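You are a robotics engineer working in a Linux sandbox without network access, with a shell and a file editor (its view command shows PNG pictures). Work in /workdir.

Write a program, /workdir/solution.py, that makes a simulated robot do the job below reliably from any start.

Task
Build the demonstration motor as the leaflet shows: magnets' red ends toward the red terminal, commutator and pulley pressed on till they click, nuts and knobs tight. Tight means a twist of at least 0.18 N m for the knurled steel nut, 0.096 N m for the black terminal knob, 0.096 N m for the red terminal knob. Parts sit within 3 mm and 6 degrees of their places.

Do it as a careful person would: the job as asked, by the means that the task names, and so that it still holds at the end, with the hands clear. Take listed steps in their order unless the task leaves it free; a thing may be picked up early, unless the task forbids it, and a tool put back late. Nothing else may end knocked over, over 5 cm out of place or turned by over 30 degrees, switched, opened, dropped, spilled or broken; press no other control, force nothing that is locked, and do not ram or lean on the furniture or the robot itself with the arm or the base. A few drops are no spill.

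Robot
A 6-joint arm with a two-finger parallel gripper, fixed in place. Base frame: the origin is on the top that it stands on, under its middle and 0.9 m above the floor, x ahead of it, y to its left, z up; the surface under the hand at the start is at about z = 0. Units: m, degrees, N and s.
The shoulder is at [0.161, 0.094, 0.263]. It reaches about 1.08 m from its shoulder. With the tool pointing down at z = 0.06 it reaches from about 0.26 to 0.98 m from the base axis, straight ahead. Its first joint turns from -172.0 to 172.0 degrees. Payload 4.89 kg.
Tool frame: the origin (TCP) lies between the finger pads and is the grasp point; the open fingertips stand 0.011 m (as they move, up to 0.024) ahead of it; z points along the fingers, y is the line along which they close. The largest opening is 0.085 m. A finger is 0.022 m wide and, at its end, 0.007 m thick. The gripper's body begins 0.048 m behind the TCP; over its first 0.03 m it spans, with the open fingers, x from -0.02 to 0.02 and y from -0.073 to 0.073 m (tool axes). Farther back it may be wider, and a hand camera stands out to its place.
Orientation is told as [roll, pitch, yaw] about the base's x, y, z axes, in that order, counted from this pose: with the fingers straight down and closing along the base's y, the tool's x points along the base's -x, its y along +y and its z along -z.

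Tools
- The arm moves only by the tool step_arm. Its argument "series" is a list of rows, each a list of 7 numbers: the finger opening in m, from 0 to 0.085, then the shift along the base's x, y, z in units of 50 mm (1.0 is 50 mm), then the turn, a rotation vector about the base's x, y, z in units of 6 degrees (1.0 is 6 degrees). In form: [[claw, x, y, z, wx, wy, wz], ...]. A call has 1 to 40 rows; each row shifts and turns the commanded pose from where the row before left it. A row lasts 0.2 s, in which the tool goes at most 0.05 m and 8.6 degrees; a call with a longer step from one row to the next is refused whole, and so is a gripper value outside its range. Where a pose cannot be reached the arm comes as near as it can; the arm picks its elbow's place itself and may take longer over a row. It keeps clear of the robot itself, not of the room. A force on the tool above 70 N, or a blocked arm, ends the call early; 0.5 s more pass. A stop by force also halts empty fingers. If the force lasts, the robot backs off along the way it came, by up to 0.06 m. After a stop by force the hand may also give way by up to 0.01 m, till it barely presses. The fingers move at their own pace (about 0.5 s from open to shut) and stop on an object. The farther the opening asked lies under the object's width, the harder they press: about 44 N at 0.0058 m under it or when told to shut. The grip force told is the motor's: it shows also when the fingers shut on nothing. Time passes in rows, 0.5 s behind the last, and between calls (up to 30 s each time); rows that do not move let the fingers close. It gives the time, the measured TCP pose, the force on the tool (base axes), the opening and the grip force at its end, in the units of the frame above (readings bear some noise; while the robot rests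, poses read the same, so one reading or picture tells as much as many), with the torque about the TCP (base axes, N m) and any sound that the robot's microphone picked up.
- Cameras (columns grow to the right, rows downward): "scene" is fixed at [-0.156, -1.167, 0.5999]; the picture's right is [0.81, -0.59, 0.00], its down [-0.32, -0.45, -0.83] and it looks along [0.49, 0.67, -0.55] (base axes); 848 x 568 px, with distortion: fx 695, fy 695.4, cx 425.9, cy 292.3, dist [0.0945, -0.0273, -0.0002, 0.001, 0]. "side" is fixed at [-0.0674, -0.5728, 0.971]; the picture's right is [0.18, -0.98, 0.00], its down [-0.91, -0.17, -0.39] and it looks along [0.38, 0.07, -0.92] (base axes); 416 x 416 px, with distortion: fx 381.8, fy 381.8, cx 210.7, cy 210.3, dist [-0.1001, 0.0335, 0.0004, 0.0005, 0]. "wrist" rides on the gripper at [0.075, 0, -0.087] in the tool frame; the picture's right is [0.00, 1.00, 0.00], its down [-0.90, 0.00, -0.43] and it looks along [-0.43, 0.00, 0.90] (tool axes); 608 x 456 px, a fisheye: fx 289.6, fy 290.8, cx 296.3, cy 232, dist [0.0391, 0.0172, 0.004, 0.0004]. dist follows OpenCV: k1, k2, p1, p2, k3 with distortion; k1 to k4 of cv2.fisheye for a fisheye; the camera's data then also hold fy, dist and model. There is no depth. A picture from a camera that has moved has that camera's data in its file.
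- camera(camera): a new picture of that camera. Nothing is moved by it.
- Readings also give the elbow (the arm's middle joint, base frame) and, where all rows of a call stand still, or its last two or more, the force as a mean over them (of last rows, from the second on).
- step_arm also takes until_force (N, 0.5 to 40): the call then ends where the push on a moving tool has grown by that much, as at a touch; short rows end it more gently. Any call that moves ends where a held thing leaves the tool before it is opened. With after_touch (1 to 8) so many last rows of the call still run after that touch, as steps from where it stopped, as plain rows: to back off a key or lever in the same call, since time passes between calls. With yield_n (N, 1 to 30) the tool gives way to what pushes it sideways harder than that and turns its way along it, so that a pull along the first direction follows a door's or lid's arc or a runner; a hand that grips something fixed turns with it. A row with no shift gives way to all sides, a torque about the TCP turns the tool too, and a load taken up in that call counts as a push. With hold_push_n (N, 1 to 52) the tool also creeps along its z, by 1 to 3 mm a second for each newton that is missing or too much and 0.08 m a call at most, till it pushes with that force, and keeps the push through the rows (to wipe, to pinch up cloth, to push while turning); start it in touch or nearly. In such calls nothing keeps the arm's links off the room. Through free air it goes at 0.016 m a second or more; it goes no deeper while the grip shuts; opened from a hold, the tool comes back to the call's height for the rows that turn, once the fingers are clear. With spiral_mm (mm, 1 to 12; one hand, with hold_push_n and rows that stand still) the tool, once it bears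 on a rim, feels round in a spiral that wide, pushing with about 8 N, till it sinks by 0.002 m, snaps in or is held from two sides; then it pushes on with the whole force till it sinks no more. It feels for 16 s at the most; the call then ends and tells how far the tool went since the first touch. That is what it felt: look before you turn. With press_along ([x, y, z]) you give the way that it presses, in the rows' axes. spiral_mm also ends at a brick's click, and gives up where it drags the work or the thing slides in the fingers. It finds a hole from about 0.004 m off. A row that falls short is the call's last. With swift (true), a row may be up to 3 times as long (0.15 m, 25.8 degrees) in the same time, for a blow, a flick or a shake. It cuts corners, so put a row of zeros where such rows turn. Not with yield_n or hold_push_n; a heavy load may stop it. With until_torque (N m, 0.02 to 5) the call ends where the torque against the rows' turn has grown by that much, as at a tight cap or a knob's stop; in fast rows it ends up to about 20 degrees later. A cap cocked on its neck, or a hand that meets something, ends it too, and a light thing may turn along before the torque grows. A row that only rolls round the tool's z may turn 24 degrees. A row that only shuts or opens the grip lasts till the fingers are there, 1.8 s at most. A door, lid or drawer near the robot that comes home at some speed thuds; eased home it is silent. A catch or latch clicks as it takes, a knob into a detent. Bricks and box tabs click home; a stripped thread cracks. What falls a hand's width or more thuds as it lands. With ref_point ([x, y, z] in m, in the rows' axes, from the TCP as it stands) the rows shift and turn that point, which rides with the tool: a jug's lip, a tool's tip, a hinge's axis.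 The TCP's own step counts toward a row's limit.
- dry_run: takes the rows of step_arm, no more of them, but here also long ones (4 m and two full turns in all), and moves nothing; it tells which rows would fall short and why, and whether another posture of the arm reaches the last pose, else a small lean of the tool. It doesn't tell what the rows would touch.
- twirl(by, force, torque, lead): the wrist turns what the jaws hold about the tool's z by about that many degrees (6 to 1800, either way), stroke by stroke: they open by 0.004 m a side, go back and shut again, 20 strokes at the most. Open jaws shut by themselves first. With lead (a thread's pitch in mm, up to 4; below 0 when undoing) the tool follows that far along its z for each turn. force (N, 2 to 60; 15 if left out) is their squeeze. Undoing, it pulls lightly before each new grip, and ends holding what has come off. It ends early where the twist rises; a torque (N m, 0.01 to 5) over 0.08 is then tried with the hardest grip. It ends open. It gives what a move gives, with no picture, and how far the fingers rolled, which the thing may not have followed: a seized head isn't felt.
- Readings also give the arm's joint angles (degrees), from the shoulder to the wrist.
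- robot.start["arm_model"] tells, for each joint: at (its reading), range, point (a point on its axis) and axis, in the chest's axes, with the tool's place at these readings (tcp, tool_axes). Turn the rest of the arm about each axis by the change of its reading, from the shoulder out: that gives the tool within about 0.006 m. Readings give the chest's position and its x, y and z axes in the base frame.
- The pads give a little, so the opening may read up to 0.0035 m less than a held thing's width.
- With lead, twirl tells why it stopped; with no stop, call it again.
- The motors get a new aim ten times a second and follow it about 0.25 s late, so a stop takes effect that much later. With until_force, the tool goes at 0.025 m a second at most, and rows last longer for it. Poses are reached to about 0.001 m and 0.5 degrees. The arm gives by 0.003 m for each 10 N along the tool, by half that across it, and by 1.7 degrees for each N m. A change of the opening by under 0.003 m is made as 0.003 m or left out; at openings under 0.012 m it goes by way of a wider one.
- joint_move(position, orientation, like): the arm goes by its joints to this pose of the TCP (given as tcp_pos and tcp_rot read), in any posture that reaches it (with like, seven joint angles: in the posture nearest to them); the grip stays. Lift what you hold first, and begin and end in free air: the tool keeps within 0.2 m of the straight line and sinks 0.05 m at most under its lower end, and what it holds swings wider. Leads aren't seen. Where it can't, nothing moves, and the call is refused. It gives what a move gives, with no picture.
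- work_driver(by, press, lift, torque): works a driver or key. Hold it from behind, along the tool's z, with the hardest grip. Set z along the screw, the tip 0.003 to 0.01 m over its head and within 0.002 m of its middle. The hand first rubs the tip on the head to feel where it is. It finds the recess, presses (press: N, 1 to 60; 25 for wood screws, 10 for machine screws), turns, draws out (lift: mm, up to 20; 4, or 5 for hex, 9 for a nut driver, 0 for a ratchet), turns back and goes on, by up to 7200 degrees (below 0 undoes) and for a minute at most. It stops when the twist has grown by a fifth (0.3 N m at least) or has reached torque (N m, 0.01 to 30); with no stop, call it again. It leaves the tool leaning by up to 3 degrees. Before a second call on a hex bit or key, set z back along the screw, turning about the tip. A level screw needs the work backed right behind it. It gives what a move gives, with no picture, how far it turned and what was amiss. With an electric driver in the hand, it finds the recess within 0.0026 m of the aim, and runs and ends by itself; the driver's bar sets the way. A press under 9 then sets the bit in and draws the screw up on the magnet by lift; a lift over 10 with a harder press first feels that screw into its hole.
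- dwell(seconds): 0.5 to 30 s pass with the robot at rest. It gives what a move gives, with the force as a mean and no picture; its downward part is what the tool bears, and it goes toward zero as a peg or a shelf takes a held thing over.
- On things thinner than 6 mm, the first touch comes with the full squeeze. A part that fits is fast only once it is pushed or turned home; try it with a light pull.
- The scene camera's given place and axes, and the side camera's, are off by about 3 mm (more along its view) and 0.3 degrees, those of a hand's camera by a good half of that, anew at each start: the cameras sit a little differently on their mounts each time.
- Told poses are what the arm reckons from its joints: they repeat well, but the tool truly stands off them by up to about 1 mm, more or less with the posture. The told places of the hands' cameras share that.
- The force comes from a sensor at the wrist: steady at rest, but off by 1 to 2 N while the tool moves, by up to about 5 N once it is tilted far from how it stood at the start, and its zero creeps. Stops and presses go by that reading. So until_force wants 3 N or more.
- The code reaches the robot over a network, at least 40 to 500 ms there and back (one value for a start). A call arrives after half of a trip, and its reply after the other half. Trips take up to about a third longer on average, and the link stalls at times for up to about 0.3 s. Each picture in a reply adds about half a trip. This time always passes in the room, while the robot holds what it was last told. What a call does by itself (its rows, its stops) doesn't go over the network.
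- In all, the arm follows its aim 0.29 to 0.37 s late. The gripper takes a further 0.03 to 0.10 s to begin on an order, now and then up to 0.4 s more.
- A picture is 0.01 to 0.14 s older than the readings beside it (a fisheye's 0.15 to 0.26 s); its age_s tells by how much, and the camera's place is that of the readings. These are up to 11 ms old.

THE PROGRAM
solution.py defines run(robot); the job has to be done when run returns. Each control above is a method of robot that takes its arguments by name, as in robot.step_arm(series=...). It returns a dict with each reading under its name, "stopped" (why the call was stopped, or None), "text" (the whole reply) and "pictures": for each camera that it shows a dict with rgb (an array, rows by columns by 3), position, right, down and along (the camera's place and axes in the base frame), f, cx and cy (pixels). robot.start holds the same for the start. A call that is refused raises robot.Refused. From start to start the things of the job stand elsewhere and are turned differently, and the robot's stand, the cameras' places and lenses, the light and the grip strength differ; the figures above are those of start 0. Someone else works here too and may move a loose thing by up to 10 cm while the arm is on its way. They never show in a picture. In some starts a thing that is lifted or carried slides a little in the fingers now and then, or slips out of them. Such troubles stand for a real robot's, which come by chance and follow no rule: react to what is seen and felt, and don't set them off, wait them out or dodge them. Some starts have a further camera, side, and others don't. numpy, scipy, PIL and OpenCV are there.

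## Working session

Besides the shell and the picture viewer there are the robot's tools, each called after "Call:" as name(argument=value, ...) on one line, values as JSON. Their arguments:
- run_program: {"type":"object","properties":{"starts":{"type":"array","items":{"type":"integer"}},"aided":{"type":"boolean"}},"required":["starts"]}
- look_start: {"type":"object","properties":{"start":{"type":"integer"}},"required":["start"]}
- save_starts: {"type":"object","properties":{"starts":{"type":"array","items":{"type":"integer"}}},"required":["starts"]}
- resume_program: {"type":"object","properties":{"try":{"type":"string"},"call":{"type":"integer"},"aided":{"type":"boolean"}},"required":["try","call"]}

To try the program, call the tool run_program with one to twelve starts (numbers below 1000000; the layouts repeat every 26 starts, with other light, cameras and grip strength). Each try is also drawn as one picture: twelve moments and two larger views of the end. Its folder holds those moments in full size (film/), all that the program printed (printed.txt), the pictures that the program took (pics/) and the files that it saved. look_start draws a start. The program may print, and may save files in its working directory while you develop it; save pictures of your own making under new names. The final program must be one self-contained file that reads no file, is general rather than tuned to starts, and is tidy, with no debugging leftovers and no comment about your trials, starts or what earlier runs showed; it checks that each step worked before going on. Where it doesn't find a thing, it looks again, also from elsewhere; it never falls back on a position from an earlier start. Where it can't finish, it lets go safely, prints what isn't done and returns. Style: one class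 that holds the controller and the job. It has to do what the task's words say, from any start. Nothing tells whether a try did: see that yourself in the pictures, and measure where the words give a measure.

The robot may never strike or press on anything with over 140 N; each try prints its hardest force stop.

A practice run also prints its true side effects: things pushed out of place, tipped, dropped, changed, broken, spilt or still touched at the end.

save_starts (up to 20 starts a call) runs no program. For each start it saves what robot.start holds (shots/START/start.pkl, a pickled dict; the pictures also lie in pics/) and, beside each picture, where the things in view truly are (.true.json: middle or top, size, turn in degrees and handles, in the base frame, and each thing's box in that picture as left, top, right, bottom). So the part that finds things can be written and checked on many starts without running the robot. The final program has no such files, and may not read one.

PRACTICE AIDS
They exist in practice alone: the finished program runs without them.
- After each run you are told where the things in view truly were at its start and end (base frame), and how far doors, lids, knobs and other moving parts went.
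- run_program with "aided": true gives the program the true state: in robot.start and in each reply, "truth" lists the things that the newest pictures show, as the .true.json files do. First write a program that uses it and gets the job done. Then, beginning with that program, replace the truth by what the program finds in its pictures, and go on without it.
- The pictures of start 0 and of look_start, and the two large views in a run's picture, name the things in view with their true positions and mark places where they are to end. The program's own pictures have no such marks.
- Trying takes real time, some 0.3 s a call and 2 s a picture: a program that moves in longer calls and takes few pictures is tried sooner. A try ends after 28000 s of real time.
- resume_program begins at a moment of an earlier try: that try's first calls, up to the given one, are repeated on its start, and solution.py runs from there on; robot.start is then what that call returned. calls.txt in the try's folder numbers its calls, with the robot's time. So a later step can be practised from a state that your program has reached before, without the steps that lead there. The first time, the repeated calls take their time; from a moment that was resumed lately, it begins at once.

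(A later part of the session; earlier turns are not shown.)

```bash
cd /workdir/dev; cat p4b_find.py p6_dev.py; cat ed.py rl.py v.py vh.py vk.py
```

```text
# ---------------------------------------------------------------- finding things

class Sweep:
    """The shades that some pictures show at the points of a box over the bench."""

    def __init__(self, views, pose, low, high, cell, heights):
        self.cell, self.yaw = cell, yaw_of(pose)
        grid = np.meshgrid(*(np.arange(a, b, cell) for a, b in zip(low, high)), heights, indexing="ij")
        self.points = apply(pose, np.stack(grid, -1))
        self.shades = []
        for view in views:
            pixels = view.pixel(view.project(self.points))
            weight = view.clear[pixels] * np.clip(0.25 / norm(self.points - view.eye), 0.5, 1) ** 2
            self.shades.append((np.flatnonzero(weight), weight[weight > 0], view.shade[pixels][weight > 0]))

    def evidence(self, paints):
        """For each point, how well the pictures agree that it has one of these paints (-1 to 1)."""
        table = paint_table()[paints].max(0)
        total, weights = np.zeros((2, self.points.size // 3), np.float32)
        for seen, weight, shade in self.shades:
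            total[seen] += weight * table[shade]
            weights[seen] += weight
        return (total / (weights + 0.3)).reshape(self.points.shape[:3])

    def inside(self, thing, margin):
        near = norm(self.points - thing.middle) < thing.shape.radius + margin
        near[near] = thing.depth_of(self.points[near]) > -margin
        return near

    def blobs(self, kind, free):
        """For each point, how likely the heart of a thing of this kind lies there (0 to 2)."""
        evidence = self.evidence(kind.paints) + 1
        centre, round_it = (cv2.GaussianBlur(layer, (0, 0), k * kind.girth / self.cell).reshape(evidence.shape)
                            for k, layer in ((0.8, evidence * free), (3, evidence)))
        return centre - 0.8 * round_it

    def footprints(self, kind, free, count):
        """The poses at which a large thing's outline fits best round a patch of its paint."""
        evidence = np.where(free, self.evidence(kind.paints), 0)[..., 0].clip(0, 1).astype(np.float32)
        half = (kind.shape.high - kind.shape.low)[:2] / 2
        reach = int((norm(half) + 0.02) / self.cell)
        offsets = np.moveaxis(np.mgrid[-reach:reach + 1, -reach:reach + 1], 0, -1) * self.cell
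        fits = []
        for yaw in range(0, 180, 2):
            outside = (np.abs(offsets @ flat(yaw=yaw)[:2, :2]) - half).max(-1)
            stencil = np.clip(-outside / self.cell, -0.5, 0.5) * (outside < 0.02)
            fits.append(cv2.filter2D(evidence, -1, stencil / stencil[stencil > 0].sum(), borderType=cv2.BORDER_CONSTANT))
        fit, yaws, points = np.max(fits, 0), 2 * np.argmax(fits, 0), self.points[:, :, 0]
        poses = []
        while len(poses) < count and fit.max() > 0.12:
            best = np.unravel_index(fit.argmax(), fit.shape)
            poses.append(flat(*points[best][:2], 0, yaws[best] + self.yaw))
            fit[norm(points - points[best]) < half.min()] = 0
        return poses


def rough_scores(shape, poses, views):
    """A quick measure, for many poses at once, of how much of the pictures a shape accounts for."""
    turns, places = poses[:, :3, :3].transpose(0, 2, 1), poses[:, None, :3, 3]
    faces, edges = shape.few_faces, shape.few_edges
    scores = np.zeros(len(poses))
    for view in views:
        eye = (view.eye - places) @ poses[:, :3, :3]
        area = np.maximum(dot(unit(eye - faces["point"]), faces["area"]), 0)
        pixels = view.pixel(view.project(faces["point"] @ turns + places))
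        paint = paint_table()[faces["paint"], view.shade[pixels]] * view.clear[pixels]
        scores += 4 * (area * paint).sum(1) / norm(faces["area"]).sum()
        left, right = (eye[:, 0] @ edges[side].T > dot(edges["point"], edges[side]) for side in ("left", "right"))
        which, edge = np.nonzero(left != right)
        spots, ends = (view.project((points[edge, None] @ turns[which] + places[which])[:, 0])
                       for points in (edges["point"], edges["point"] + edges["run"]))
        plain = view.edges_at(spots, unit(ends - spots)[:, ::-1] * [1, -1])
        scores += np.bincount(which, plain, len(poses)) / (np.bincount(which, minlength=len(poses)) + 1)
    return scores / len(views)


@lru_cache(maxsize=None)
def attitudes(kind):
    """Orientations of every sort, each with the kind's heart at the origin."""
    spins = [flat(yaw=yaw) for yaw in ([0] if kind.round else range(0, 360, 24))]
    return np.array([tipped(axis) @ spin for axis in sphere(100) for spin in spins]) @ frame(-kind.heart)


def resting(kind, rests, place, floor):
    """Poses of a part in these rests on the floor, turned every way, with its heart over a place."""
    levels = {floor.under(place, margin).round(3) for margin in (-0.012, 0, kind.shape.radius / 2)}
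    poses = [flat(*place[:2], level, yaw) @ shifted(rest, -apply(rest, kind.heart) * [1, 1, 0])
             for rest in rests for level in levels if level < place[2] + 0.02
             for yaw in range(0, 360, 360 if kind.round and abs(rest[2, 2]) > 0.99 else 10)]
    return np.reshape(poses, (-1, 4, 4))


def rough_poses(kind, poses, views, spread, count):
    """From the best of these poses, a few that account better for the pictures, found by ever smaller random steps."""
    dice = np.random.default_rng(0)
    order, chosen = np.argsort(-rough_scores(kind.shape, poses, views)), []
    for pose in poses[order[:200]]:
        if len(chosen) < count and all(kind.angle_between(pose, other) > 30 or abs((pose - other)[2] @ [*kind.heart, 1]) > 4 * MM for other in chosen):
            chosen.append(pose)
    best, tries = np.array(chosen), 40
    spread = np.r_[np.multiply(spread[:3], max(MM, kind.shape.radius / 20)), np.radians(spread[3:])]
    for size in (1, 1, 0.7, 0.5, 0.35, 0.25, 0.15):
        steps = dice.normal(size=(len(best), tries, 6)) * size * spread
        steps[:, 0] = 0
        poses = np.repeat(best @ frame(kind.heart), tries, 0)
        poses[:, :3, :3] = Rotation.from_rotvec(steps[..., 3:].reshape(-1, 3)).as_matrix() @ poses[:, :3, :3]
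        poses[:, :3, 3] += steps[..., :3].reshape(-1, 3)
        poses = poses @ frame(-kind.heart)
        winners = rough_scores(kind.shape, poses, views).reshape(-1, tries).argmax(1)
        best = poses[np.arange(len(best)) * tries + winners]
    return list(best)


def table_colour(views, centre, radius):
    """The commonest colour that these pictures of one camera show on the bench round a point."""
    points = np.mgrid[-radius:radius:60j, -radius:radius:60j, 0:1].reshape(3, -1).T + centre * [1, 1, 0]
    colours = np.vstack([view.smooth[view.pixel(view.project(points))][view.sees(points)] for view in views])
    offness = tones(colours) - tones(TABLE_COLOUR)
    likely = (norm(offness[:, 1:]) < 0.25) & (np.abs(offness[:, 0]) < 0.7)
    if likely.sum() < 50:
        return TABLE_COLOUR
    colours, offness = colours[likely], offness[likely]
    some = offness[::1 + len(offness) // 400, 1:]
    alike = norm(some[:, None] - offness[:, 1:]) < 0.025
    bare = alike[(alike.sum(1) * np.exp(-(norm(some) / 0.2) ** 2)).argmax()]
    return np.median(colours[bare & (offness[:, 0] >= np.median(offness[bare, 0]))], 0)


def clearest(views, thing, others, count, least=0.0):
    """Sightings of a thing in the pictures that show most of it."""
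    points = apply(thing.pose, thing.shape.few_faces["point"][:60])
    near = sorted(views, key=lambda view: -(view.sees(points) / norm(points - view.eye)).sum())[:count + 3]
    sightings = [Sighting(thing, view, others) for view in near]
    sightings = [sighting for sighting in sightings if sighting.share(thing.pose) > least]
    return sorted(sightings, key=lambda s: -s.share(thing.pose) / norm(s.view.eye - thing.middle))[:count]


def merit(sightings, pose):
    """From about 0.2 for a chance likeness to 1 for a thing that the pictures show just so."""
    edges, paint = likeness(sightings, pose)
    return 0.65 * edges + 0.35 * paint


def support(sightings, pose):
    """How much of the pictures a pose explains, to choose between poses that look nearly the same."""
    length, borne_out, _, painted = sum((s.match(pose) for s in sightings), np.zeros(4))
    return borne_out - 0.35 * length + 0.2 * painted


def overlaps(thing, others):
    points = apply(thing.pose, thing.shape.few_faces["point"])
    return any((other.depth_of(points) > -MM).mean() > 0.25 for other in others)


Guess = namedtuple("Guess", "score thing")


class Bench:
    """What is known to be where."""

    LOW, HIGH = np.array([-0.42, -0.345]), np.array([0.52, 0.385])
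    GONE, DOUBTFUL, FAINT, SURE = 0.33, 0.45, 0.63, 0.68

    def __init__(self):
        self.base = None
        self.fixtures = [Thing(PEDESTAL, np.eye(4))]
        self.loose, self.built, self.phantoms = [], [], []

    def things(self, but=None):
        return [thing for thing in [self.base, *self.fixtures, *self.built, *self.loose] if thing not in (None, but)]

    def missing(self, kind):
        return kind.count - sum(thing.kind is kind for thing in self.things())

    def move_base(self, pose):
        for thing in self.built:
            thing.pose = pose @ inverse(self.base.pose) @ thing.pose
        self.base.pose = pose

    @staticmethod
    def find_large(kinds, views, sweep, free, tries, others):
        """The large thing of one of these kinds whose outline the pictures bear out best, or None."""
        best = 0, None
        for footprint in sweep.footprints(kinds[0], free, tries):
            for kind, yaw in product(kinds, (0, 180)):
                thing = Thing(kind, footprint @ flat(yaw=yaw) @ frame(-kind.shape.middle * [1, 1, 0]))
                sightings = clearest(views, thing, others, 4)
                for slide in {LEAFLET: (0, -0.02, 0.02), RACK: (0, -0.008, 0.008)}.get(kind, (0,)):
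                    pose = fit_edges(sightings, thing.pose @ flat(slide), (6, 6, 0, 0, 0, 2), (6, 4, 3, 2))
                    length, borne_out, _, _ = sum((s.match(pose) for s in sightings), np.zeros(4))
                    if borne_out - 0.2 * length > best[0]:
                        best = borne_out - 0.2 * length, Thing(kind, pose)
        return best[1]

    def find_base(self, views, guess):
        """The base, if the pictures show it near a pose."""
        sweep = Sweep(views, guess, (-0.3, -0.25), (0.3, 0.25), 4 * MM, [PLATE * MM])
        base = self.find_large([BASE], views, sweep, True, 1, [])
        return base if base and merit(clearest(views, base, [], 3), base.pose) > self.GONE else None

    def find_fixtures(self, views):
        for kinds, height, tries in (((PLAIN_TRAY, FITTED_TRAY), 9 * MM, 1), ((RACK,), 18 * MM, 1), ((LEAFLET,), 0, 3)):
            sweep = Sweep(views, self.base.pose, (-0.9, -0.35), (0.55, 0.5), 5 * MM, [height])
            for _ in range(sum(self.missing(kind) for kind in kinds)):
                free = Terrain(self.things(), self.base.middle, 1.0, 4 * MM).under(sweep.points, 0.01) == 0
                found = self.find_large([kind for kind in kinds if self.missing(kind)], views, sweep, free, tries, self.things())
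                self.fixtures += [found] if found else []

    def follow_trays(self, views):
        """Finds anew the trays that these pictures show, in case they have been moved."""
        for tray in [thing for thing in self.fixtures if thing.kind in (PLAIN_TRAY, FITTED_TRAY)]:
            others = self.things(but=tray)
            sightings = clearest([view for view in views if norm(view.eye - tray.middle) < 0.35], tray, others, 4, least=0.4)
            if len(sightings) > 1 and likeness(sightings, tray.pose)[0] < 0.4:
                sweep = Sweep(views, tray.pose, (-0.22, -0.3), (0.22, 0.3), 5 * MM, [9 * MM])
                free = Terrain(others, tray.middle, 0.5, 4 * MM).under(sweep.points, 0.01) == 0
                found = self.find_large([tray.kind], views, sweep, free, 1, others) or tray
                tray.pose = max(tray.pose, found.pose, key=lambda pose: likeness(sightings, pose)[0])

    def identify(self, kind, place, views, floor):
        """The best guess for a part of this kind near a place: upright, else in another rest, else any way round."""
        sightings = clearest(views, Thing(kind, frame(place - kind.heart)), self.things(), 4)
        best = Guess(0, None)
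        for rests, count, favour in ((kind.rests[:1], 3, 0.05), (kind.rests[1:], 5, 0.02), (None, 5 if kind.round else 10, 0)):
            spread, centre = (3, 3, 0.2, 0, 0, 8) if rests else (3, 3, 3, 12, 12, 12), place
            for _ in range(2):
                if len(sightings) < 2 or best.score > self.SURE and kind.tilt(best.thing.pose) < 5:
                    break
                poses = resting(kind, rests, centre, floor) if rests else frame(centre) @ attitudes(kind)
                if not len(poses):
                    break
                poses = rough_poses(kind, poses, [s.view for s in sightings[:3]], spread, count)
                poses = [fit_edges(sightings, pose, spread, (4, 3, 2)) for pose in poses]
                rating = lambda pose: merit(sightings, pose) - self.unrest(kind, pose, floor) + favour
                pose = max(poses, key=rating)
                if rating(pose) < max(0.3, best.score - 0.15):
                    break
                pose = self.polish(kind, pose, sightings, spread)
                best = max(best, Guess(rating(pose) - self.vagueness(pose, sightings), Thing(kind, pose)), key=lambda g: g.score)
                centre, before = apply(pose, kind.heart), centre
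                if norm((centre - before)[:2]) < 5 * MM:
                    break
        return best

    @staticmethod
    def polish(kind, pose, sightings, spread):
        """Tries the poses that are easily taken for this one: turned over, or slid along the part's own axes."""
        slides = np.vstack([np.eye(3), -np.eye(3)]) * max(4 * MM, kind.shape.radius / 8)
        for changes in (kind.lookalikes, [np.eye(4), *map(frame, slides)]):
            poses = [pose @ change for change in changes if spread[2] > 1 or abs((pose @ change - pose)[2, 3]) < MM
                     or change[:3, :3].trace() < 0]
            pose = max((fit_edges(sightings, pose, spread, (3, 2, 1.5)) for pose in poses), key=lambda p: support(sightings, p))
        return pose

    @staticmethod
    def vagueness(pose, sightings):
        """A fine for a pose that fits hardly better than those beside it, as chance likenesses along a strip do."""
        beside = [pose @ frame(side * 0.01 * axis) for axis in np.eye(3) for side in (1, -1) if abs(pose[2, :3] @ axis) < 0.7]
        return 2 * np.clip(max(merit(sightings, other) for other in beside) - merit(sightings, pose) + 0.07, 0, 0.08)

    @staticmethod
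    def unrest(kind, pose, floor):
        """A fine for a pose at which a part would float over the things under it, or sink into them."""
        floating, sunk = (floor.headroom(pose[None], kind.shape.probes, margin)[0] for margin in (0.006, -0.012))
< truncated lines 267-283 >
...(kind):
                blobs += unexplained & (norm(sweep.points - place) < 6 * MM)
            for _ in range(self.missing(kind) + 4):
                if blobs.max() < 0.15 or sum(guess.score > self.SURE for guess in guesses) >= self.missing(kind):
                    break
                place = sweep.points[np.unravel_index(blobs.argmax(), blobs.shape)]
                blobs[norm(sweep.points - place) < 3 * kind.girth] = 0
                guess = max((self.identify(rival, place, views, floor) for rival in rivals), key=lambda g: g.score)
                if guess.score > self.DOUBTFUL:
                    blobs[sweep.inside(guess.thing, 8 * MM)] = 0
                    guesses += [guess] * (guess.thing.kind is kind)
            for score, thing in sorted(guesses, key=lambda g: -g.score):
                if self.missing(kind) and not overlaps(thing, self.loose + self.built + phantoms):
                    thing.score, thing.doubtful = score, score < self.SURE or kind.tilt(thing.pose) > 5
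                    self.loose.append(thing)
                    free &= ~sweep.inside(thing, 4 * MM)

    def usual_places(self, kind):
        """Pillars look much like the bench, so the tray's pegs are tried first for them."""
        return [apply(tray.pose, peg * MM + UP * 0.046) for tray in self.fixtures for peg in PEGS
                if tray.kind is FITTED_TRAY and kind is PILLAR]

    def distrust(self, part):
        """Has a part looked at anew. One that never showed clearly is taken for a chance likeness."""
        part.doubtful = True
        if part.score < self.FAINT:
            self.loose.remove(part)
            self.phantoms.append(part)

    def review(self, views):
        """Follows the loose parts that these pictures show well. Forgets, and returns, those that are gone."""
        gone = []
        for thing in self.loose:
            near = [view for view in views if norm(view.eye - thing.middle) < 0.33]
            sightings = clearest(near, thing, self.things(but=thing), 3, least=0.6)
            turn = 0 if thing.kind.round and tilt_of(thing.pose) < 5 else 2
            pose = fit_edges(sightings, thing.pose, (2, 2, 0, 0, 0, turn), (4, 3, 2, 1.5))
            if sightings and merit(sightings, pose) < self.GONE:
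                gone.append(thing)
            elif any(norm((sighting.view.eye - thing.middle)[:2]) < 0.12 for sighting in sightings):
                thing.pose = pose
        self.loose = [thing for thing in self.loose if thing not in gone]
        return gone

    def confirms(self, part, views):
        """Whether nothing in the pictures speaks against a part being where it is taken to be."""
        sightings = clearest(views, part, self.things(but=part), 3, least=0.25)
        pose = fit_edges(sightings, part.pose, (1, 1, 1, 1, 1, 1), (3, 2, 1.5))
        return not sightings or merit(sightings, pose) > self.GONE and norm(apply(pose, part.shape.middle) - part.middle) < 3 * MM


# ---- dev only
import pickle, sys, time, traceback
np.set_printoptions(precision=1, suppress=True, linewidth=200)
LOG = open("log.txt", "w", buffering=1)
def log(*a): print(*a, file=LOG)
def inb(M, p): return (apply(inverse(M.bench.base.pose), p) * 1000).round(1) if M.bench.base else (np.array(p) * 1000).round()
class Spy:
    def __init__(s, robot): s.r = robot; s.start = robot.start; s.Refused = robot.Refused; s.states = []; s.npic = 0; s.n = 0; s.pending = []; s.t0 = time.time()
    def snap(s):
        M = s.M
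        for p in s.pending:
            p.update(things=[((t.kind.name if t.kind else None), t.pose.copy()) for t in M.bench.things()], held=M.held and (M.held.kind.name, M.held.pose.copy()), mount=M.mount.copy(), table=M.table)
            s.states.append(p)
        if s.pending: pickle.dump(s.states, open("states.pkl", "wb"))
        s.pending = []
    def __getattr__(s, name):
        def call(**k):
            s.snap(); r = getattr(s.r, name)(**k); s.n += 1; M = s.M
            who = [f.name for f in traceback.extract_stack()[:-1] if f.name not in ("send", "persist", "build", "run", "<module>", "carry_out", "wrapper", "bring", "_run_code", "_run_module_as_main")][-3:]
            if name == "camera":
                s.npic += 1; s.pending.append(dict(n=s.npic, tool=M.tool, width=M.reading["width"], who=who, time=M.reading["time"], meta={a: b for a, b in r["pictures"]["wrist"].items() if a != "rgb"})); log("   pic", s.npic, "/".join(who))
            elif name == "dry_run": log("   dry", str(r.get("would fall short"))[:200])
            else:
                known = ("time", "tcp_", "force", "torque", "width", "grasp_f", "joint", "elbow", "chest", "mean force")
                extra = [l.replace("the force on the tool changed by as much as was asked; the commanded pose now lies on the row's line, as far along as the tool got", "touch")[:110] for l in r["text"].split("\n") if not l.startswith(known)]
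                old = M.reading; M.reading = r; T = M.tool; M.reading = old
                part = " part %s" % inb(M, (T @ inverse(M.hold))[:3, 3]) if M.held else ""
                opts = {a: b for a, b in k.items() if a not in ("series", "press_along")}
                log("  #%d t%.0f %s %s n%d tcp %s%s F%s Tz%.2f w%.1f j7 %.0f" % (s.n, r["time"], "/".join(who), opts or "", len(k.get("series", [])), inb(M, r["tcp_pos"]), part, np.array(r.get("mean force", r["force"])), r["torque"][2], r["width"] * 1000, r["joint angles"][-1]), *extra)
            return r
        return call
def hook(cls, name, after):
    old = getattr(cls, name)
    def wrapper(self, *a, **k):
        t = time.process_time(); before = (self.held.pose.copy() if getattr(self, "held", None) else None, self.bench.base.pose.copy() if getattr(self, "bench", None) and self.bench.base else None)
        r = old(self, *a, **k); after(self, r, a, before, time.process_time() - t); return r
    setattr(cls, name, wrapper)
def _follow(M, r, a, b, dt):
    sg = Sighting(Thing(M.outline, M.held.pose), a[0], M.bench.things(), held=True); R = M.tool[:3, :3].T; m = M.held.shape.middle
    log("   follow snug %.2f slid" % sg.snugness(M.held.pose), R @ (apply(M.held.pose, m) - apply(b[0], m)) * 1000, R @ turn_between(b[0], M.held.pose))
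hook(MotorBuilder, "follow", _follow)
hook(MotorBuilder, "locate_base", lambda M, r, a, b, dt: log("   base", r, (M.bench.base.pose - b[1])[:3, 3] * 1000, "%.2f" % (yaw_of(M.bench.base.pose) - yaw_of(b[1])), "like %.2f" % likeness([Sighting(M.bench.base, v, M.bench.things(but=M.bench.base) + [M.held] * bool(M.held)) for v in a[0]], M.bench.base.pose)[0]))
hook(MotorBuilder, "locate_rotor", lambda M, r, a, b, dt: log("   rotor top", inb(M, r)))
hook(MotorBuilder, "plan", lambda M, r, a, b, dt: log("   plan", a[0].kind.name, inb(M, a[0].middle), "tilt %.0f" % a[0].kind.tilt(a[0].pose), r and "cost %.1f w%.0f gap %.0f lean %.0f/%.0f leeway %.3f" % (r.cost, r.width * 1000, r.gap * 1000, lean_of(r.part.pose @ r.grasp), lean_of(r.goal @ r.hold), Posture(r.part.pose @ r.grasp).leeway), "cpu %.1f" % dt))
hook(MotorBuilder, "free_stroke", lambda M, r, a, b, dt: log("   stroke", r[1], "roll %.0f" % Posture(r[0]).roll))
def _stock(M, r, a, b, dt): log("   mount", M.mount * 1000, "table", M.table, "base", M.bench.base.pose[:3, 3] * 1000, "%.1f" % yaw_of(M.bench.base.pose), [(t.kind.name, inb(M, t.pose[:3, 3])) for t in M.bench.fixtures], "cpu %.0f" % dt)
hook(MotorBuilder, "take_stock", _stock)
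def _identify(B, r, a, b, dt):
    if r.score > .35: log("     guess", a[0].name, (apply(inverse(B.base.pose), r.thing.middle) * 1000).round(), "tilt %.0f score %.2f" % (a[0].tilt(r.thing.pose), r.score))
hook(Bench, "identify", _identify)
hook(Bench, "find_parts", lambda B, r, a, b, dt: log("   find_parts missing", [k.name for k in PARTS if B.missing(k)], "cpu %.0f" % dt))
def _review(B, r, a, b, dt):
    out = []
    for t in B.loose + r:
        sg = clearest([v for v in a[0] if norm(v.eye - t.middle) < .33], t, B.things(but=t), 3, least=.6)
        if sg and (m := merit(sg, t.pose)) < .5: out.append("%s %.2f%s" % (t.kind.name, m, " GONE" * (t in r)))
    if out: log("   review", out)
hook(Bench, "review", _review)
def _confirms(B, r, a, b, dt):
    sg = clearest(a[1], a[0], B.things(but=a[0]), 3, least=.25); p = fit_edges(sg, a[0].pose, (1, 1, 1, 1, 1, 1), (3, 2, 1.5))
    log("   confirms", a[0].kind.name, r, len(sg), "%.2f" % merit(sg, p), (apply(p, a[0].shape.middle) - a[0].middle) * 1000, "at", (apply(inverse(B.base.pose), a[0].pose[:3, 3]) * 1000))
hook(Bench, "confirms", _confirms)
def _say(M, text):
    text = str(text); log("== t%.0f [%.0f s real, cpu %.0f] %s" % (M.reading["time"], time.time() - M.robot.t0, time.process_time(), text))
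    if not text.endswith(": done"): print("%.0f %s" % (M.reading["time"], text))
MotorBuilder.say = _say
def run(robot):
    spy = Spy(robot); M = spy.M = MotorBuilder(spy)
    try: M.build()
    except Exception: log(traceback.format_exc()); print(traceback.format_exc()[-900:])
    spy.snap()
def sub(f,a,b):
    s=open(f).read(); assert s.count(a)==1,(f,a,s.count(a)); open(f,'w').write(s.replace(a,b))
def cut(f,a,b,new):
    s=open(f).read(); assert s.count(a)==1,(f,a,s.count(a)); i=s.index(a); j=s.index(b,i+1) if b else len(s); open(f,'w').write(s[:i]+new+s[j:])
from lib import *
import glob,json
from PIL import Image
np.set_printoptions(precision=2,suppress=True,linewidth=200)
KN={k.name:k for k in PARTS+[BASE,LEAFLET,PLAIN_TRAY,FITTED_TRAY,RACK,PEDESTAL]}
class Run:
    def __init__(s,name):
        s.d=glob.glob('/workdir/runs/*'+name)[-1] if not os.path.isdir('/workdir/runs/'+name) else '/workdir/runs/'+name
        s.S={p['n']:p for p in pickle.load(open(s.d+'/states.pkl','rb'))}; s.files=sorted(glob.glob(s.d+'/pics/*wrist*.png'),key=lambda f:int(os.path.basename(f).split('_')[0]))
        s.off=len(s.files)-max(s.S)
    def view(s,n):
        p=s.S[n]; pic=dict(p['meta'],rgb=np.array(Image.open(s.files[n-1+s.off]).convert('RGB'))); v=View(pic,p['width']); v.picture=pic; v.mount(p['mount']); v.balance(p['table']); return v
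    def bench(s,n):
        b=Bench(); b.fixtures=[]; T=[Thing(KN[k] if k else MotorBuilder.UNSEEN,P) for k,P in s.S[n]['things']]
        for t in T:
            if t.kind is BASE: b.base=t
            elif t.kind in PARTS: (b.built if any(st.kind is t.kind and norm((t.middle-Thing(t.kind,b.base.pose@st.pose).middle)[:2])<.008 for st in leaflet_steps()) else b.loose).append(t)
            else: b.fixtures.append(t)
        return b
    def held(s,n):
        h=s.S[n]['held']; return h and Thing(KN[h[0]],h[1])
    def M(s,n):
        class R: pass
        r=R(); T=s.S[n]['tool']; r.start=dict(tcp_pos=T[:3,3],tcp_rot=Rotation.from_matrix((T@HAND_DOWN)[:3,:3]).as_euler('xyz',degrees=True),width=s.S[n]['width'],time=0); M=MotorBuilder(r); M.bench=s.bench(n); M.mount=s.S[n]['mount']; M.table=s.S[n]['table']; return M
    def show(s,n,around=None,size=None,z=1.5):
        v=s.view(n); b=s.bench(n); T=[t for t in b.things() if t.kind and t.kind is not PEDESTAL]+[s.held(n)]*bool(s.held(n))
        if around is None: lo=np.zeros(2); dim=tuple(int(k) for k in v.size*z)
        else: lo=v.project(around)-size/z/2; dim=(size,size)
        im=cv2.warpAffine((255*(v.picture['rgb']/255.)**.75).astype(np.uint8),np.array([[z,0,-lo[0]*z],[0,z,-lo[1]*z]]),dim,flags=cv2.INTER_CUBIC)
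        for t in T:
            e=Sighting(t,v,[o for o in T if o is not t],held=True).edges(t.pose,2)
            for p in ((v.project(e[0])-lo)*z if e else []):
                if abs(p).max()<3000: cv2.circle(im,tuple(int(q*16) for q in p),8,(255,0,255),-1,cv2.LINE_AA,4)
        cv2.putText(im,str(n),(4,16),0,.55,(255,255,0),2); return im
from rl import *
r=Run(sys.argv[1]); ims=[r.show(int(n),z=1) for n in sys.argv[2:]]; save(tile(ims,2))
from rl import *
r=Run(sys.argv[1]); ims=[]
for n in map(int,sys.argv[2:]):
    v=r.view(n); p=apply(v.tool,[0,0,.018]); ims.append(r.show(n,around=p,size=300,z=3))
    lo=v.project(p)-50; ims.append(cv2.warpAffine((255*(v.picture['rgb']/255.)**.75).astype(np.uint8),np.array([[3,0,-lo[0]*3],[0,3,-lo[1]*3]]),(300,300),flags=cv2.INTER_CUBIC))
save(tile(ims,4))
from rl import *
r=Run(sys.argv[1]); kind=KN[sys.argv[2]]; ims=[]
for a in sys.argv[3:]:
    n,m=map(int,(a+':'+a).split(':')[:2]); v=r.view(n); T=[t for t in r.bench(m).things()+[r.held(m)] if t and t.kind is kind]; t=min(T,key=lambda t:norm(t.middle-v.eye)); z=.02*300/kind.shape.radius/290*norm(t.middle-v.eye)/.06
    lo=v.project(t.middle)-150/z; im=cv2.warpAffine((255*(v.picture['rgb']/255.)**.75).astype(np.uint8),np.array([[z,0,-lo[0]*z],[0,z,-lo[1]*z]]),(300,300),flags=cv2.INTER_CUBIC)
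    e=Sighting(t,v,[],held=True).edges(t.pose,2)
    for p in ((v.project(e[0])-lo)*z if e else []): cv2.circle(im,tuple(int(q*16) for q in p),8,(255,0,255),-1,cv2.LINE_AA,4)
    q=(v.project(apply(t.pose,UP*kind.shape.high[2]))-lo)*z; cv2.circle(im,tuple(int(k) for k in q),3,(0,255,0),-1)
    cv2.putText(im,str(n),(4,16),0,.55,(255,255,0),2); ims.append(im)
save(tile(ims,4))
```

```bash
cd /workdir/runs; ls | tail -20; grep -n "second nut: done" -A70 030_start10/log.txt | cut -c1-230
```

```text
026_start4
026_start6
027_start20
027_start22
027_start5
027_start7
028_start0
028_start6
028_start8
028_start9
029_start2
029_start3
030_start10
030_start11
030_start12
030_start13
030_start14
030_start16
030_start17
030_start6
659:== t1052 [2119 s real, cpu 170] second nut: done
660-   plan pulley [-191.2 -195.     9.2] tilt 0 cost 2.0 w36 gap 12 lean 8/8 leeway 0.030 cpu 1.6
661-   dry None
662-  #453 t1062 pick/travel  n27 tcp [-184.8 -195.8   91.1] F[ 0.5 -0.3  0.4] Tz0.00 w47.5 j7 -19
663-   pic 155 pick/look
664-  #455 t1066 pick/feel {'until_force': 6} n15 tcp [-189.9 -195.6   26.6] F[ 0.4 -0.1  0.6] Tz-0.01 w47.5 j7 -19
665-  #456 t1068 pick/set_fingers  n2 tcp [-189.9 -195.6   26.6] F[0.4 0.1 0.8] Tz-0.02 w35.5 j7 -19
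666-   pic 156 pick/look
667-  #458 t1072 insert/travel  n15 tcp [  1.8  -0.5 193.1] part [  0.2  -0.1 165.7] F[ 0.3 -0.   0.4] Tz-0.01 w35.5 j7 2
668-  #459 t1073 insert/feel {'until_force': 8} n1 tcp [  1.8  -0.5 193. ] part [  0.2  -0.1 165.6] F[-0.1 -0.2  0.2] Tz-0.01 w35.5 j7 2
669-   pic 157 insert/take_aim/look
670-   follow snug 0.55 slid [-0.  -0.2  0.2] [ 0. -0. -0.]
671-   base True [-0.3  0.3 -0.5] -0.07 like 0.61
672-  #461 t1076 insert/thread/move  n4 tcp [ -5.7  39.2 194. ] part [ -7.5  39.4 166.4] F[ 0.1 -0.8  0.1] Tz-0.02 w35.5 j7 6
673-   pic 158 insert/thread/look
674-  #463 t1078 insert/thread/move  n6 tcp [  8.4 -39.6 194. ] part [  7.3 -39.3 166.3] F[0.7 0.7 0.1] Tz-0.01 w35.2 j7 -2
675-   pic 159 insert/thread/look
676-   follow snug 0.60 slid [0.1 0.2 1.9] [-0.  -2.4  0. ]
677-   base True [ 0.1 -0.2  0.3] 0.00 like 0.60
678-   rotor top [  0.8   1.1 142. ]
679-  #465 t1082 insert/thread/move  n7 tcp [  3.3   1.  175.5] part [  0.8   1.6 146.1] F[0.6 0.1 0.6] Tz0.03 w35.2 j7 2
680-  #466 t1084 insert/thread/feel {'until_force': 4} n3 tcp [  3.2   0.5 165.6] part [  0.7   0.8 136.2] F[ 0.2 -0.2  0.5] Tz0.00 w35.2 j7 2
681-  #467 t1085 insert/thread/move  n2 tcp [  2.8  -0.7 165.7] part [  0.3  -0.5 136.3] F[0.4 0.1 0.7] Tz0.02 w35.2 j7 2
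682-  #468 t1086 insert/lower/feel {'until_force': 5} n3 tcp [  3.1  -0.3 161.3] part [  0.7  -0.  131.9] F[ 0.6 -0.3  3. ] Tz0.01 w35.2 j7 2 stopped in row 3: touch
683-   pic 160 insert/lower/look
684-   follow snug 0.51 slid [-0.6 -0.  -0.5] [-0.  -0.  -0.1]
685-  #470 t1088 release/ease_off/move  n2 tcp [  2.4   0.2 161.8] part [  0.5   0.6 132.7] F[ 0.7 -0.3  0.9] Tz0.00 w35.2 j7 2
686-  #471 t1090 release/set_fingers  n2 tcp [  2.4   0.2 161.8] F[ 0.6 -0.2  0.5] Tz-0.01 w44.0 j7 2
687-  #472 t1091 release/move  n3 tcp [  7.9   0.9 195.8] F[ 0.5 -0.2 -0.2] Tz0.03 w44.0 j7 2
688-  #473 t1092 press_on/set_fingers  n2 tcp [  7.9   0.9 195.7] F[ 0.3 -0.2 -0.2] Tz0.02 w12.0 j7 2
689-  #474 t1094 press_on/feel {'until_force': 5} n6 tcp [  4.6  -0.3 178.9] F[0.5 0.2 1.8] Tz0.01 w12.0 j7 2 stopped in row 6: touch
690-  #475 t1097 press_on {'hold_push_n': 28} n8 tcp [  7.4   0.3 176.4] F[ 0.7 -1.3 22.4] Tz0.00 w12.5 j7 2
691-  #476 t1099 press_on {'hold_push_n': 36} n8 tcp [  7.7  -0.  175.9] F[ 0.2  0.2 34.9] Tz-0.02 w12.5 j7 2
692-  #477 t1102 press_on {'hold_push_n': 44} n8 tcp [  7.7   0.7 175.5] F[-0.1  0.6 42.6] Tz-0.03 w9.2 j7 2
693-  #478 t1103 press_on/ease_off/move  n2 tcp [  6.   -0.1 176.2] F[ 1.7 -0.6 14.6] Tz0.00 w8.8 j7 2
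694-  #479 t1104 press_on/move  n3 tcp [  3.8  -0.7 200. ] F[0.1 0.  0. ] Tz-0.03 w12.0 j7 2 stopped in row 3: the held thing left the tool; the commanded pose is now the measured one
695-== t1104 [2224 s real, cpu 175] the hand was stopped on its way
696-== t1104 [2224 s real, cpu 175] pulley: done
697-   plan red knob [313.9 198.9   8.3] tilt 0 cost 3.0 w20 gap 12 lean 0/0 leeway 0.015 cpu 2.4
698-   dry None
699-  #481 t1110 pick/travel  n15 tcp [313.1 197.7  92.9] F[0.6 0.2 1. ] Tz-0.02 w32.0 j7 -3
700-   pic 161 pick/look
701-  #483 t1114 pick/feel {'until_force': 6} n14 tcp [313.6 198.5  28.1] F[0.4 0.1 0.6] Tz0.00 w32.0 j7 -2
702-  #484 t1116 pick/set_fingers  n2 tcp [313.6 198.5  28.1] F[0.5 0.2 0.8] Tz-0.02 w20.0 j7 -3
703-   pic 162 pick/look
704-   dry None
705-  #487 t1121 insert/travel  n18 tcp [ 96.2 -49.6  88.6] part [ 96.3 -47.5  60.4] F[ 0.5 -0.2  0.8] Tz0.00 w20.0 j7 76
706-  #488 t1122 insert/feel {'until_force': 8} n2 tcp [ 95.5 -50.5  80.1] part [ 95.8 -48.7  51.9] F[0.4 0.4 0.8] Tz-0.01 w20.0 j7 76
707-   pic 163 insert/take_aim/look
708-   follow snug 0.60 slid [-0.  -0.2  0.3] [-0.1 -0.  -0.1]
709-   base True [ 0.2  0.4 -0.3] 0.02 like 0.61
710-  #490 t1124 insert/approach/move  n2 tcp [ 96.3 -49.2  73.9] part [ 96.2 -47.3  45.4] F[0.  0.2 0.7] Tz-0.01 w20.0 j7 75
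711-  #491 t1126 insert/lower/feel {'until_force': 5} n4 tcp [ 95.9 -49.6  62.3] part [ 95.8 -47.7  33.8] F[ 0.7 -0.5  1.6] Tz-0.01 w20.0 j7 75 stopped in row 4: touch
712-   pic 164 insert/lower/look
713-   follow snug 0.49 slid [-0.   0.2 -0.4] [-0.1  0.  -0. ]
714-  #493 t1128 release/set_fingers  n2 tcp [ 95.9 -49.5  62.3] F[ 0.5 -0.1  0.8] Tz0.00 w28.0 j7 75
715-  #494 t1129 release/move  n3 tcp [ 96.3 -49.4  97.8] F[ 0.2  0.3 -0.1] Tz-0.04 w28.0 j7 75
716-   pic 165 stands/look
717-   base True [ 0.1 -0.2  0.2] -0.02 like 0.60
718-   confirms red knob True 1 0.76 [ 0.2  0.1 -0. ] at [ 96.  -48.   34.2]
719-   stroke 105 roll -139
720-  #496 t1137 screw_down/travel  n32 tcp [ 96.4 -48.8 100.2] F[0.5 0.  0.3] Tz-0.03 w31.2 j7 -139
721-  #497 t1139 screw_down/feel {'until_force': 6} n7 tcp [ 95.3 -49.   65.9] F[0.6 0.  0.7] Tz-0.01 w31.2 j7 -139
722-  #498 t1141 screw_down/move  n2 tcp [ 95.4 -49.   66. ] F[0.5 0.1 1. ] Tz-0.01 w31.2 j7 -139
723-  #499 t1143 screw_down {'until_torque': 0.07680000000000001} n6 tcp [ 95.7 -48.7  65.5] F[0.2 0.3 3.7] Tz0.01 w20.0 j7 -34
724-  #500 t1145 screw_down/roll_back  n6 tcp [ 95.5 -48.8  64.9] F[0.9 0.1 0.4] Tz-0.02 w30.5 j7 -139
725-  #501 t1148 screw_down {'until_torque': 0.07680000000000001} n6 tcp [ 95.8 -48.7  64.6] F[ 0.2 -0.3  0.7] Tz0.00 w20.0 j7 -34
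726-  #502 t1150 screw_down/roll_back  n6 tcp [ 95.6 -48.6  64.2] F[0.2 0.2 0.5] Tz-0.01 w30.5 j7 -139
727-  #503 t1152 screw_down {'until_torque': 0.07680000000000001} n6 tcp [ 95.8 -48.7  63.9] F[0.3 0.2 0.6] Tz0.02 w19.5 j7 -34
728-  #504 t1155 screw_down/roll_back  n6 tcp [ 95.8 -48.5  63.7] F[0.6 0.1 0.8] Tz-0.02 w30.0 j7 -139
729-  #505 t1157 screw_down {'until_torque': 0.07680000000000001} n6 tcp [ 95.6 -48.6  63.5] F[0.1 0.2 0.8] Tz0.01 w19.5 j7 -34
```

```bash
cd /workdir/dev; sed -n 262,290p p4b_find.py; cat ../runs/030_start10/printed.txt
```

```text
    @staticmethod
    def unrest(kind, pose, floor):
        """A fine for a pose at which a part would float over the things under it, or sink into them."""
        floating, sunk = (floor.headroom(pose[None], kind.shape.probes, margin)[0] for margin in (0.006, -0.012))
        return 25 * max(floating - 2 * MM, -sunk - 2 * MM, 0)

    def find_parts(self, views, low, high, heights):
        """Looks for the missing parts in a box that is given in the base's frame."""
        sweep = Sweep(views, self.base.pose, np.maximum(low, self.LOW), np.minimum(high, self.HIGH), 4 * MM, heights)
        decor = [thing for thing in self.fixtures if thing.kind in (RACK, LEAFLET, PEDESTAL)]
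        free = Terrain(decor, self.base.middle, 0.7, 4 * MM).under(sweep.points, 4 * MM) == 0
        for thing in self.things():
            free &= ~sweep.inside(thing, -3 * MM if thing.kind not in PARTS else 4 * MM)
        for kind in filter(self.missing, PARTS):
            rivals = [other for other in PARTS if other.paints == kind.paints and self.missing(other)]
            floor = Terrain(self.things(), self.base.middle, 0.7, 2 * MM)
            phantoms = [thing for thing in self.phantoms if thing.kind is kind]
            alike = [thing for thing in self.loose if set(thing.kind.paints) & set(kind.paints)] + phantoms
            unexplained = free & (Terrain(alike, self.base.middle, 0.7, 4 * MM).under(sweep.points, 4 * MM) == 0)
            blobs, guesses = sweep.blobs(kind, unexplained), []
            for place in self.usual_places(kind):
                blobs += unexplained & (norm(sweep.points - place) < 6 * MM)
            for _ in range(self.missing(kind) + 4):
                if blobs.max() < 0.15 or sum(guess.score > self.SURE for guess in guesses) >= self.missing(kind):
                    break
                place = sweep.points[np.unravel_index(blobs.argmax(), blobs.shape)]
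                blobs[norm(sweep.points - place) < 3 * kind.girth] = 0
                guess = max((self.identify(rival, place, views, floor) for rival in rivals), key=lambda g: g.score)
1104 the hand was stopped on its way
1476 the motor is built
```

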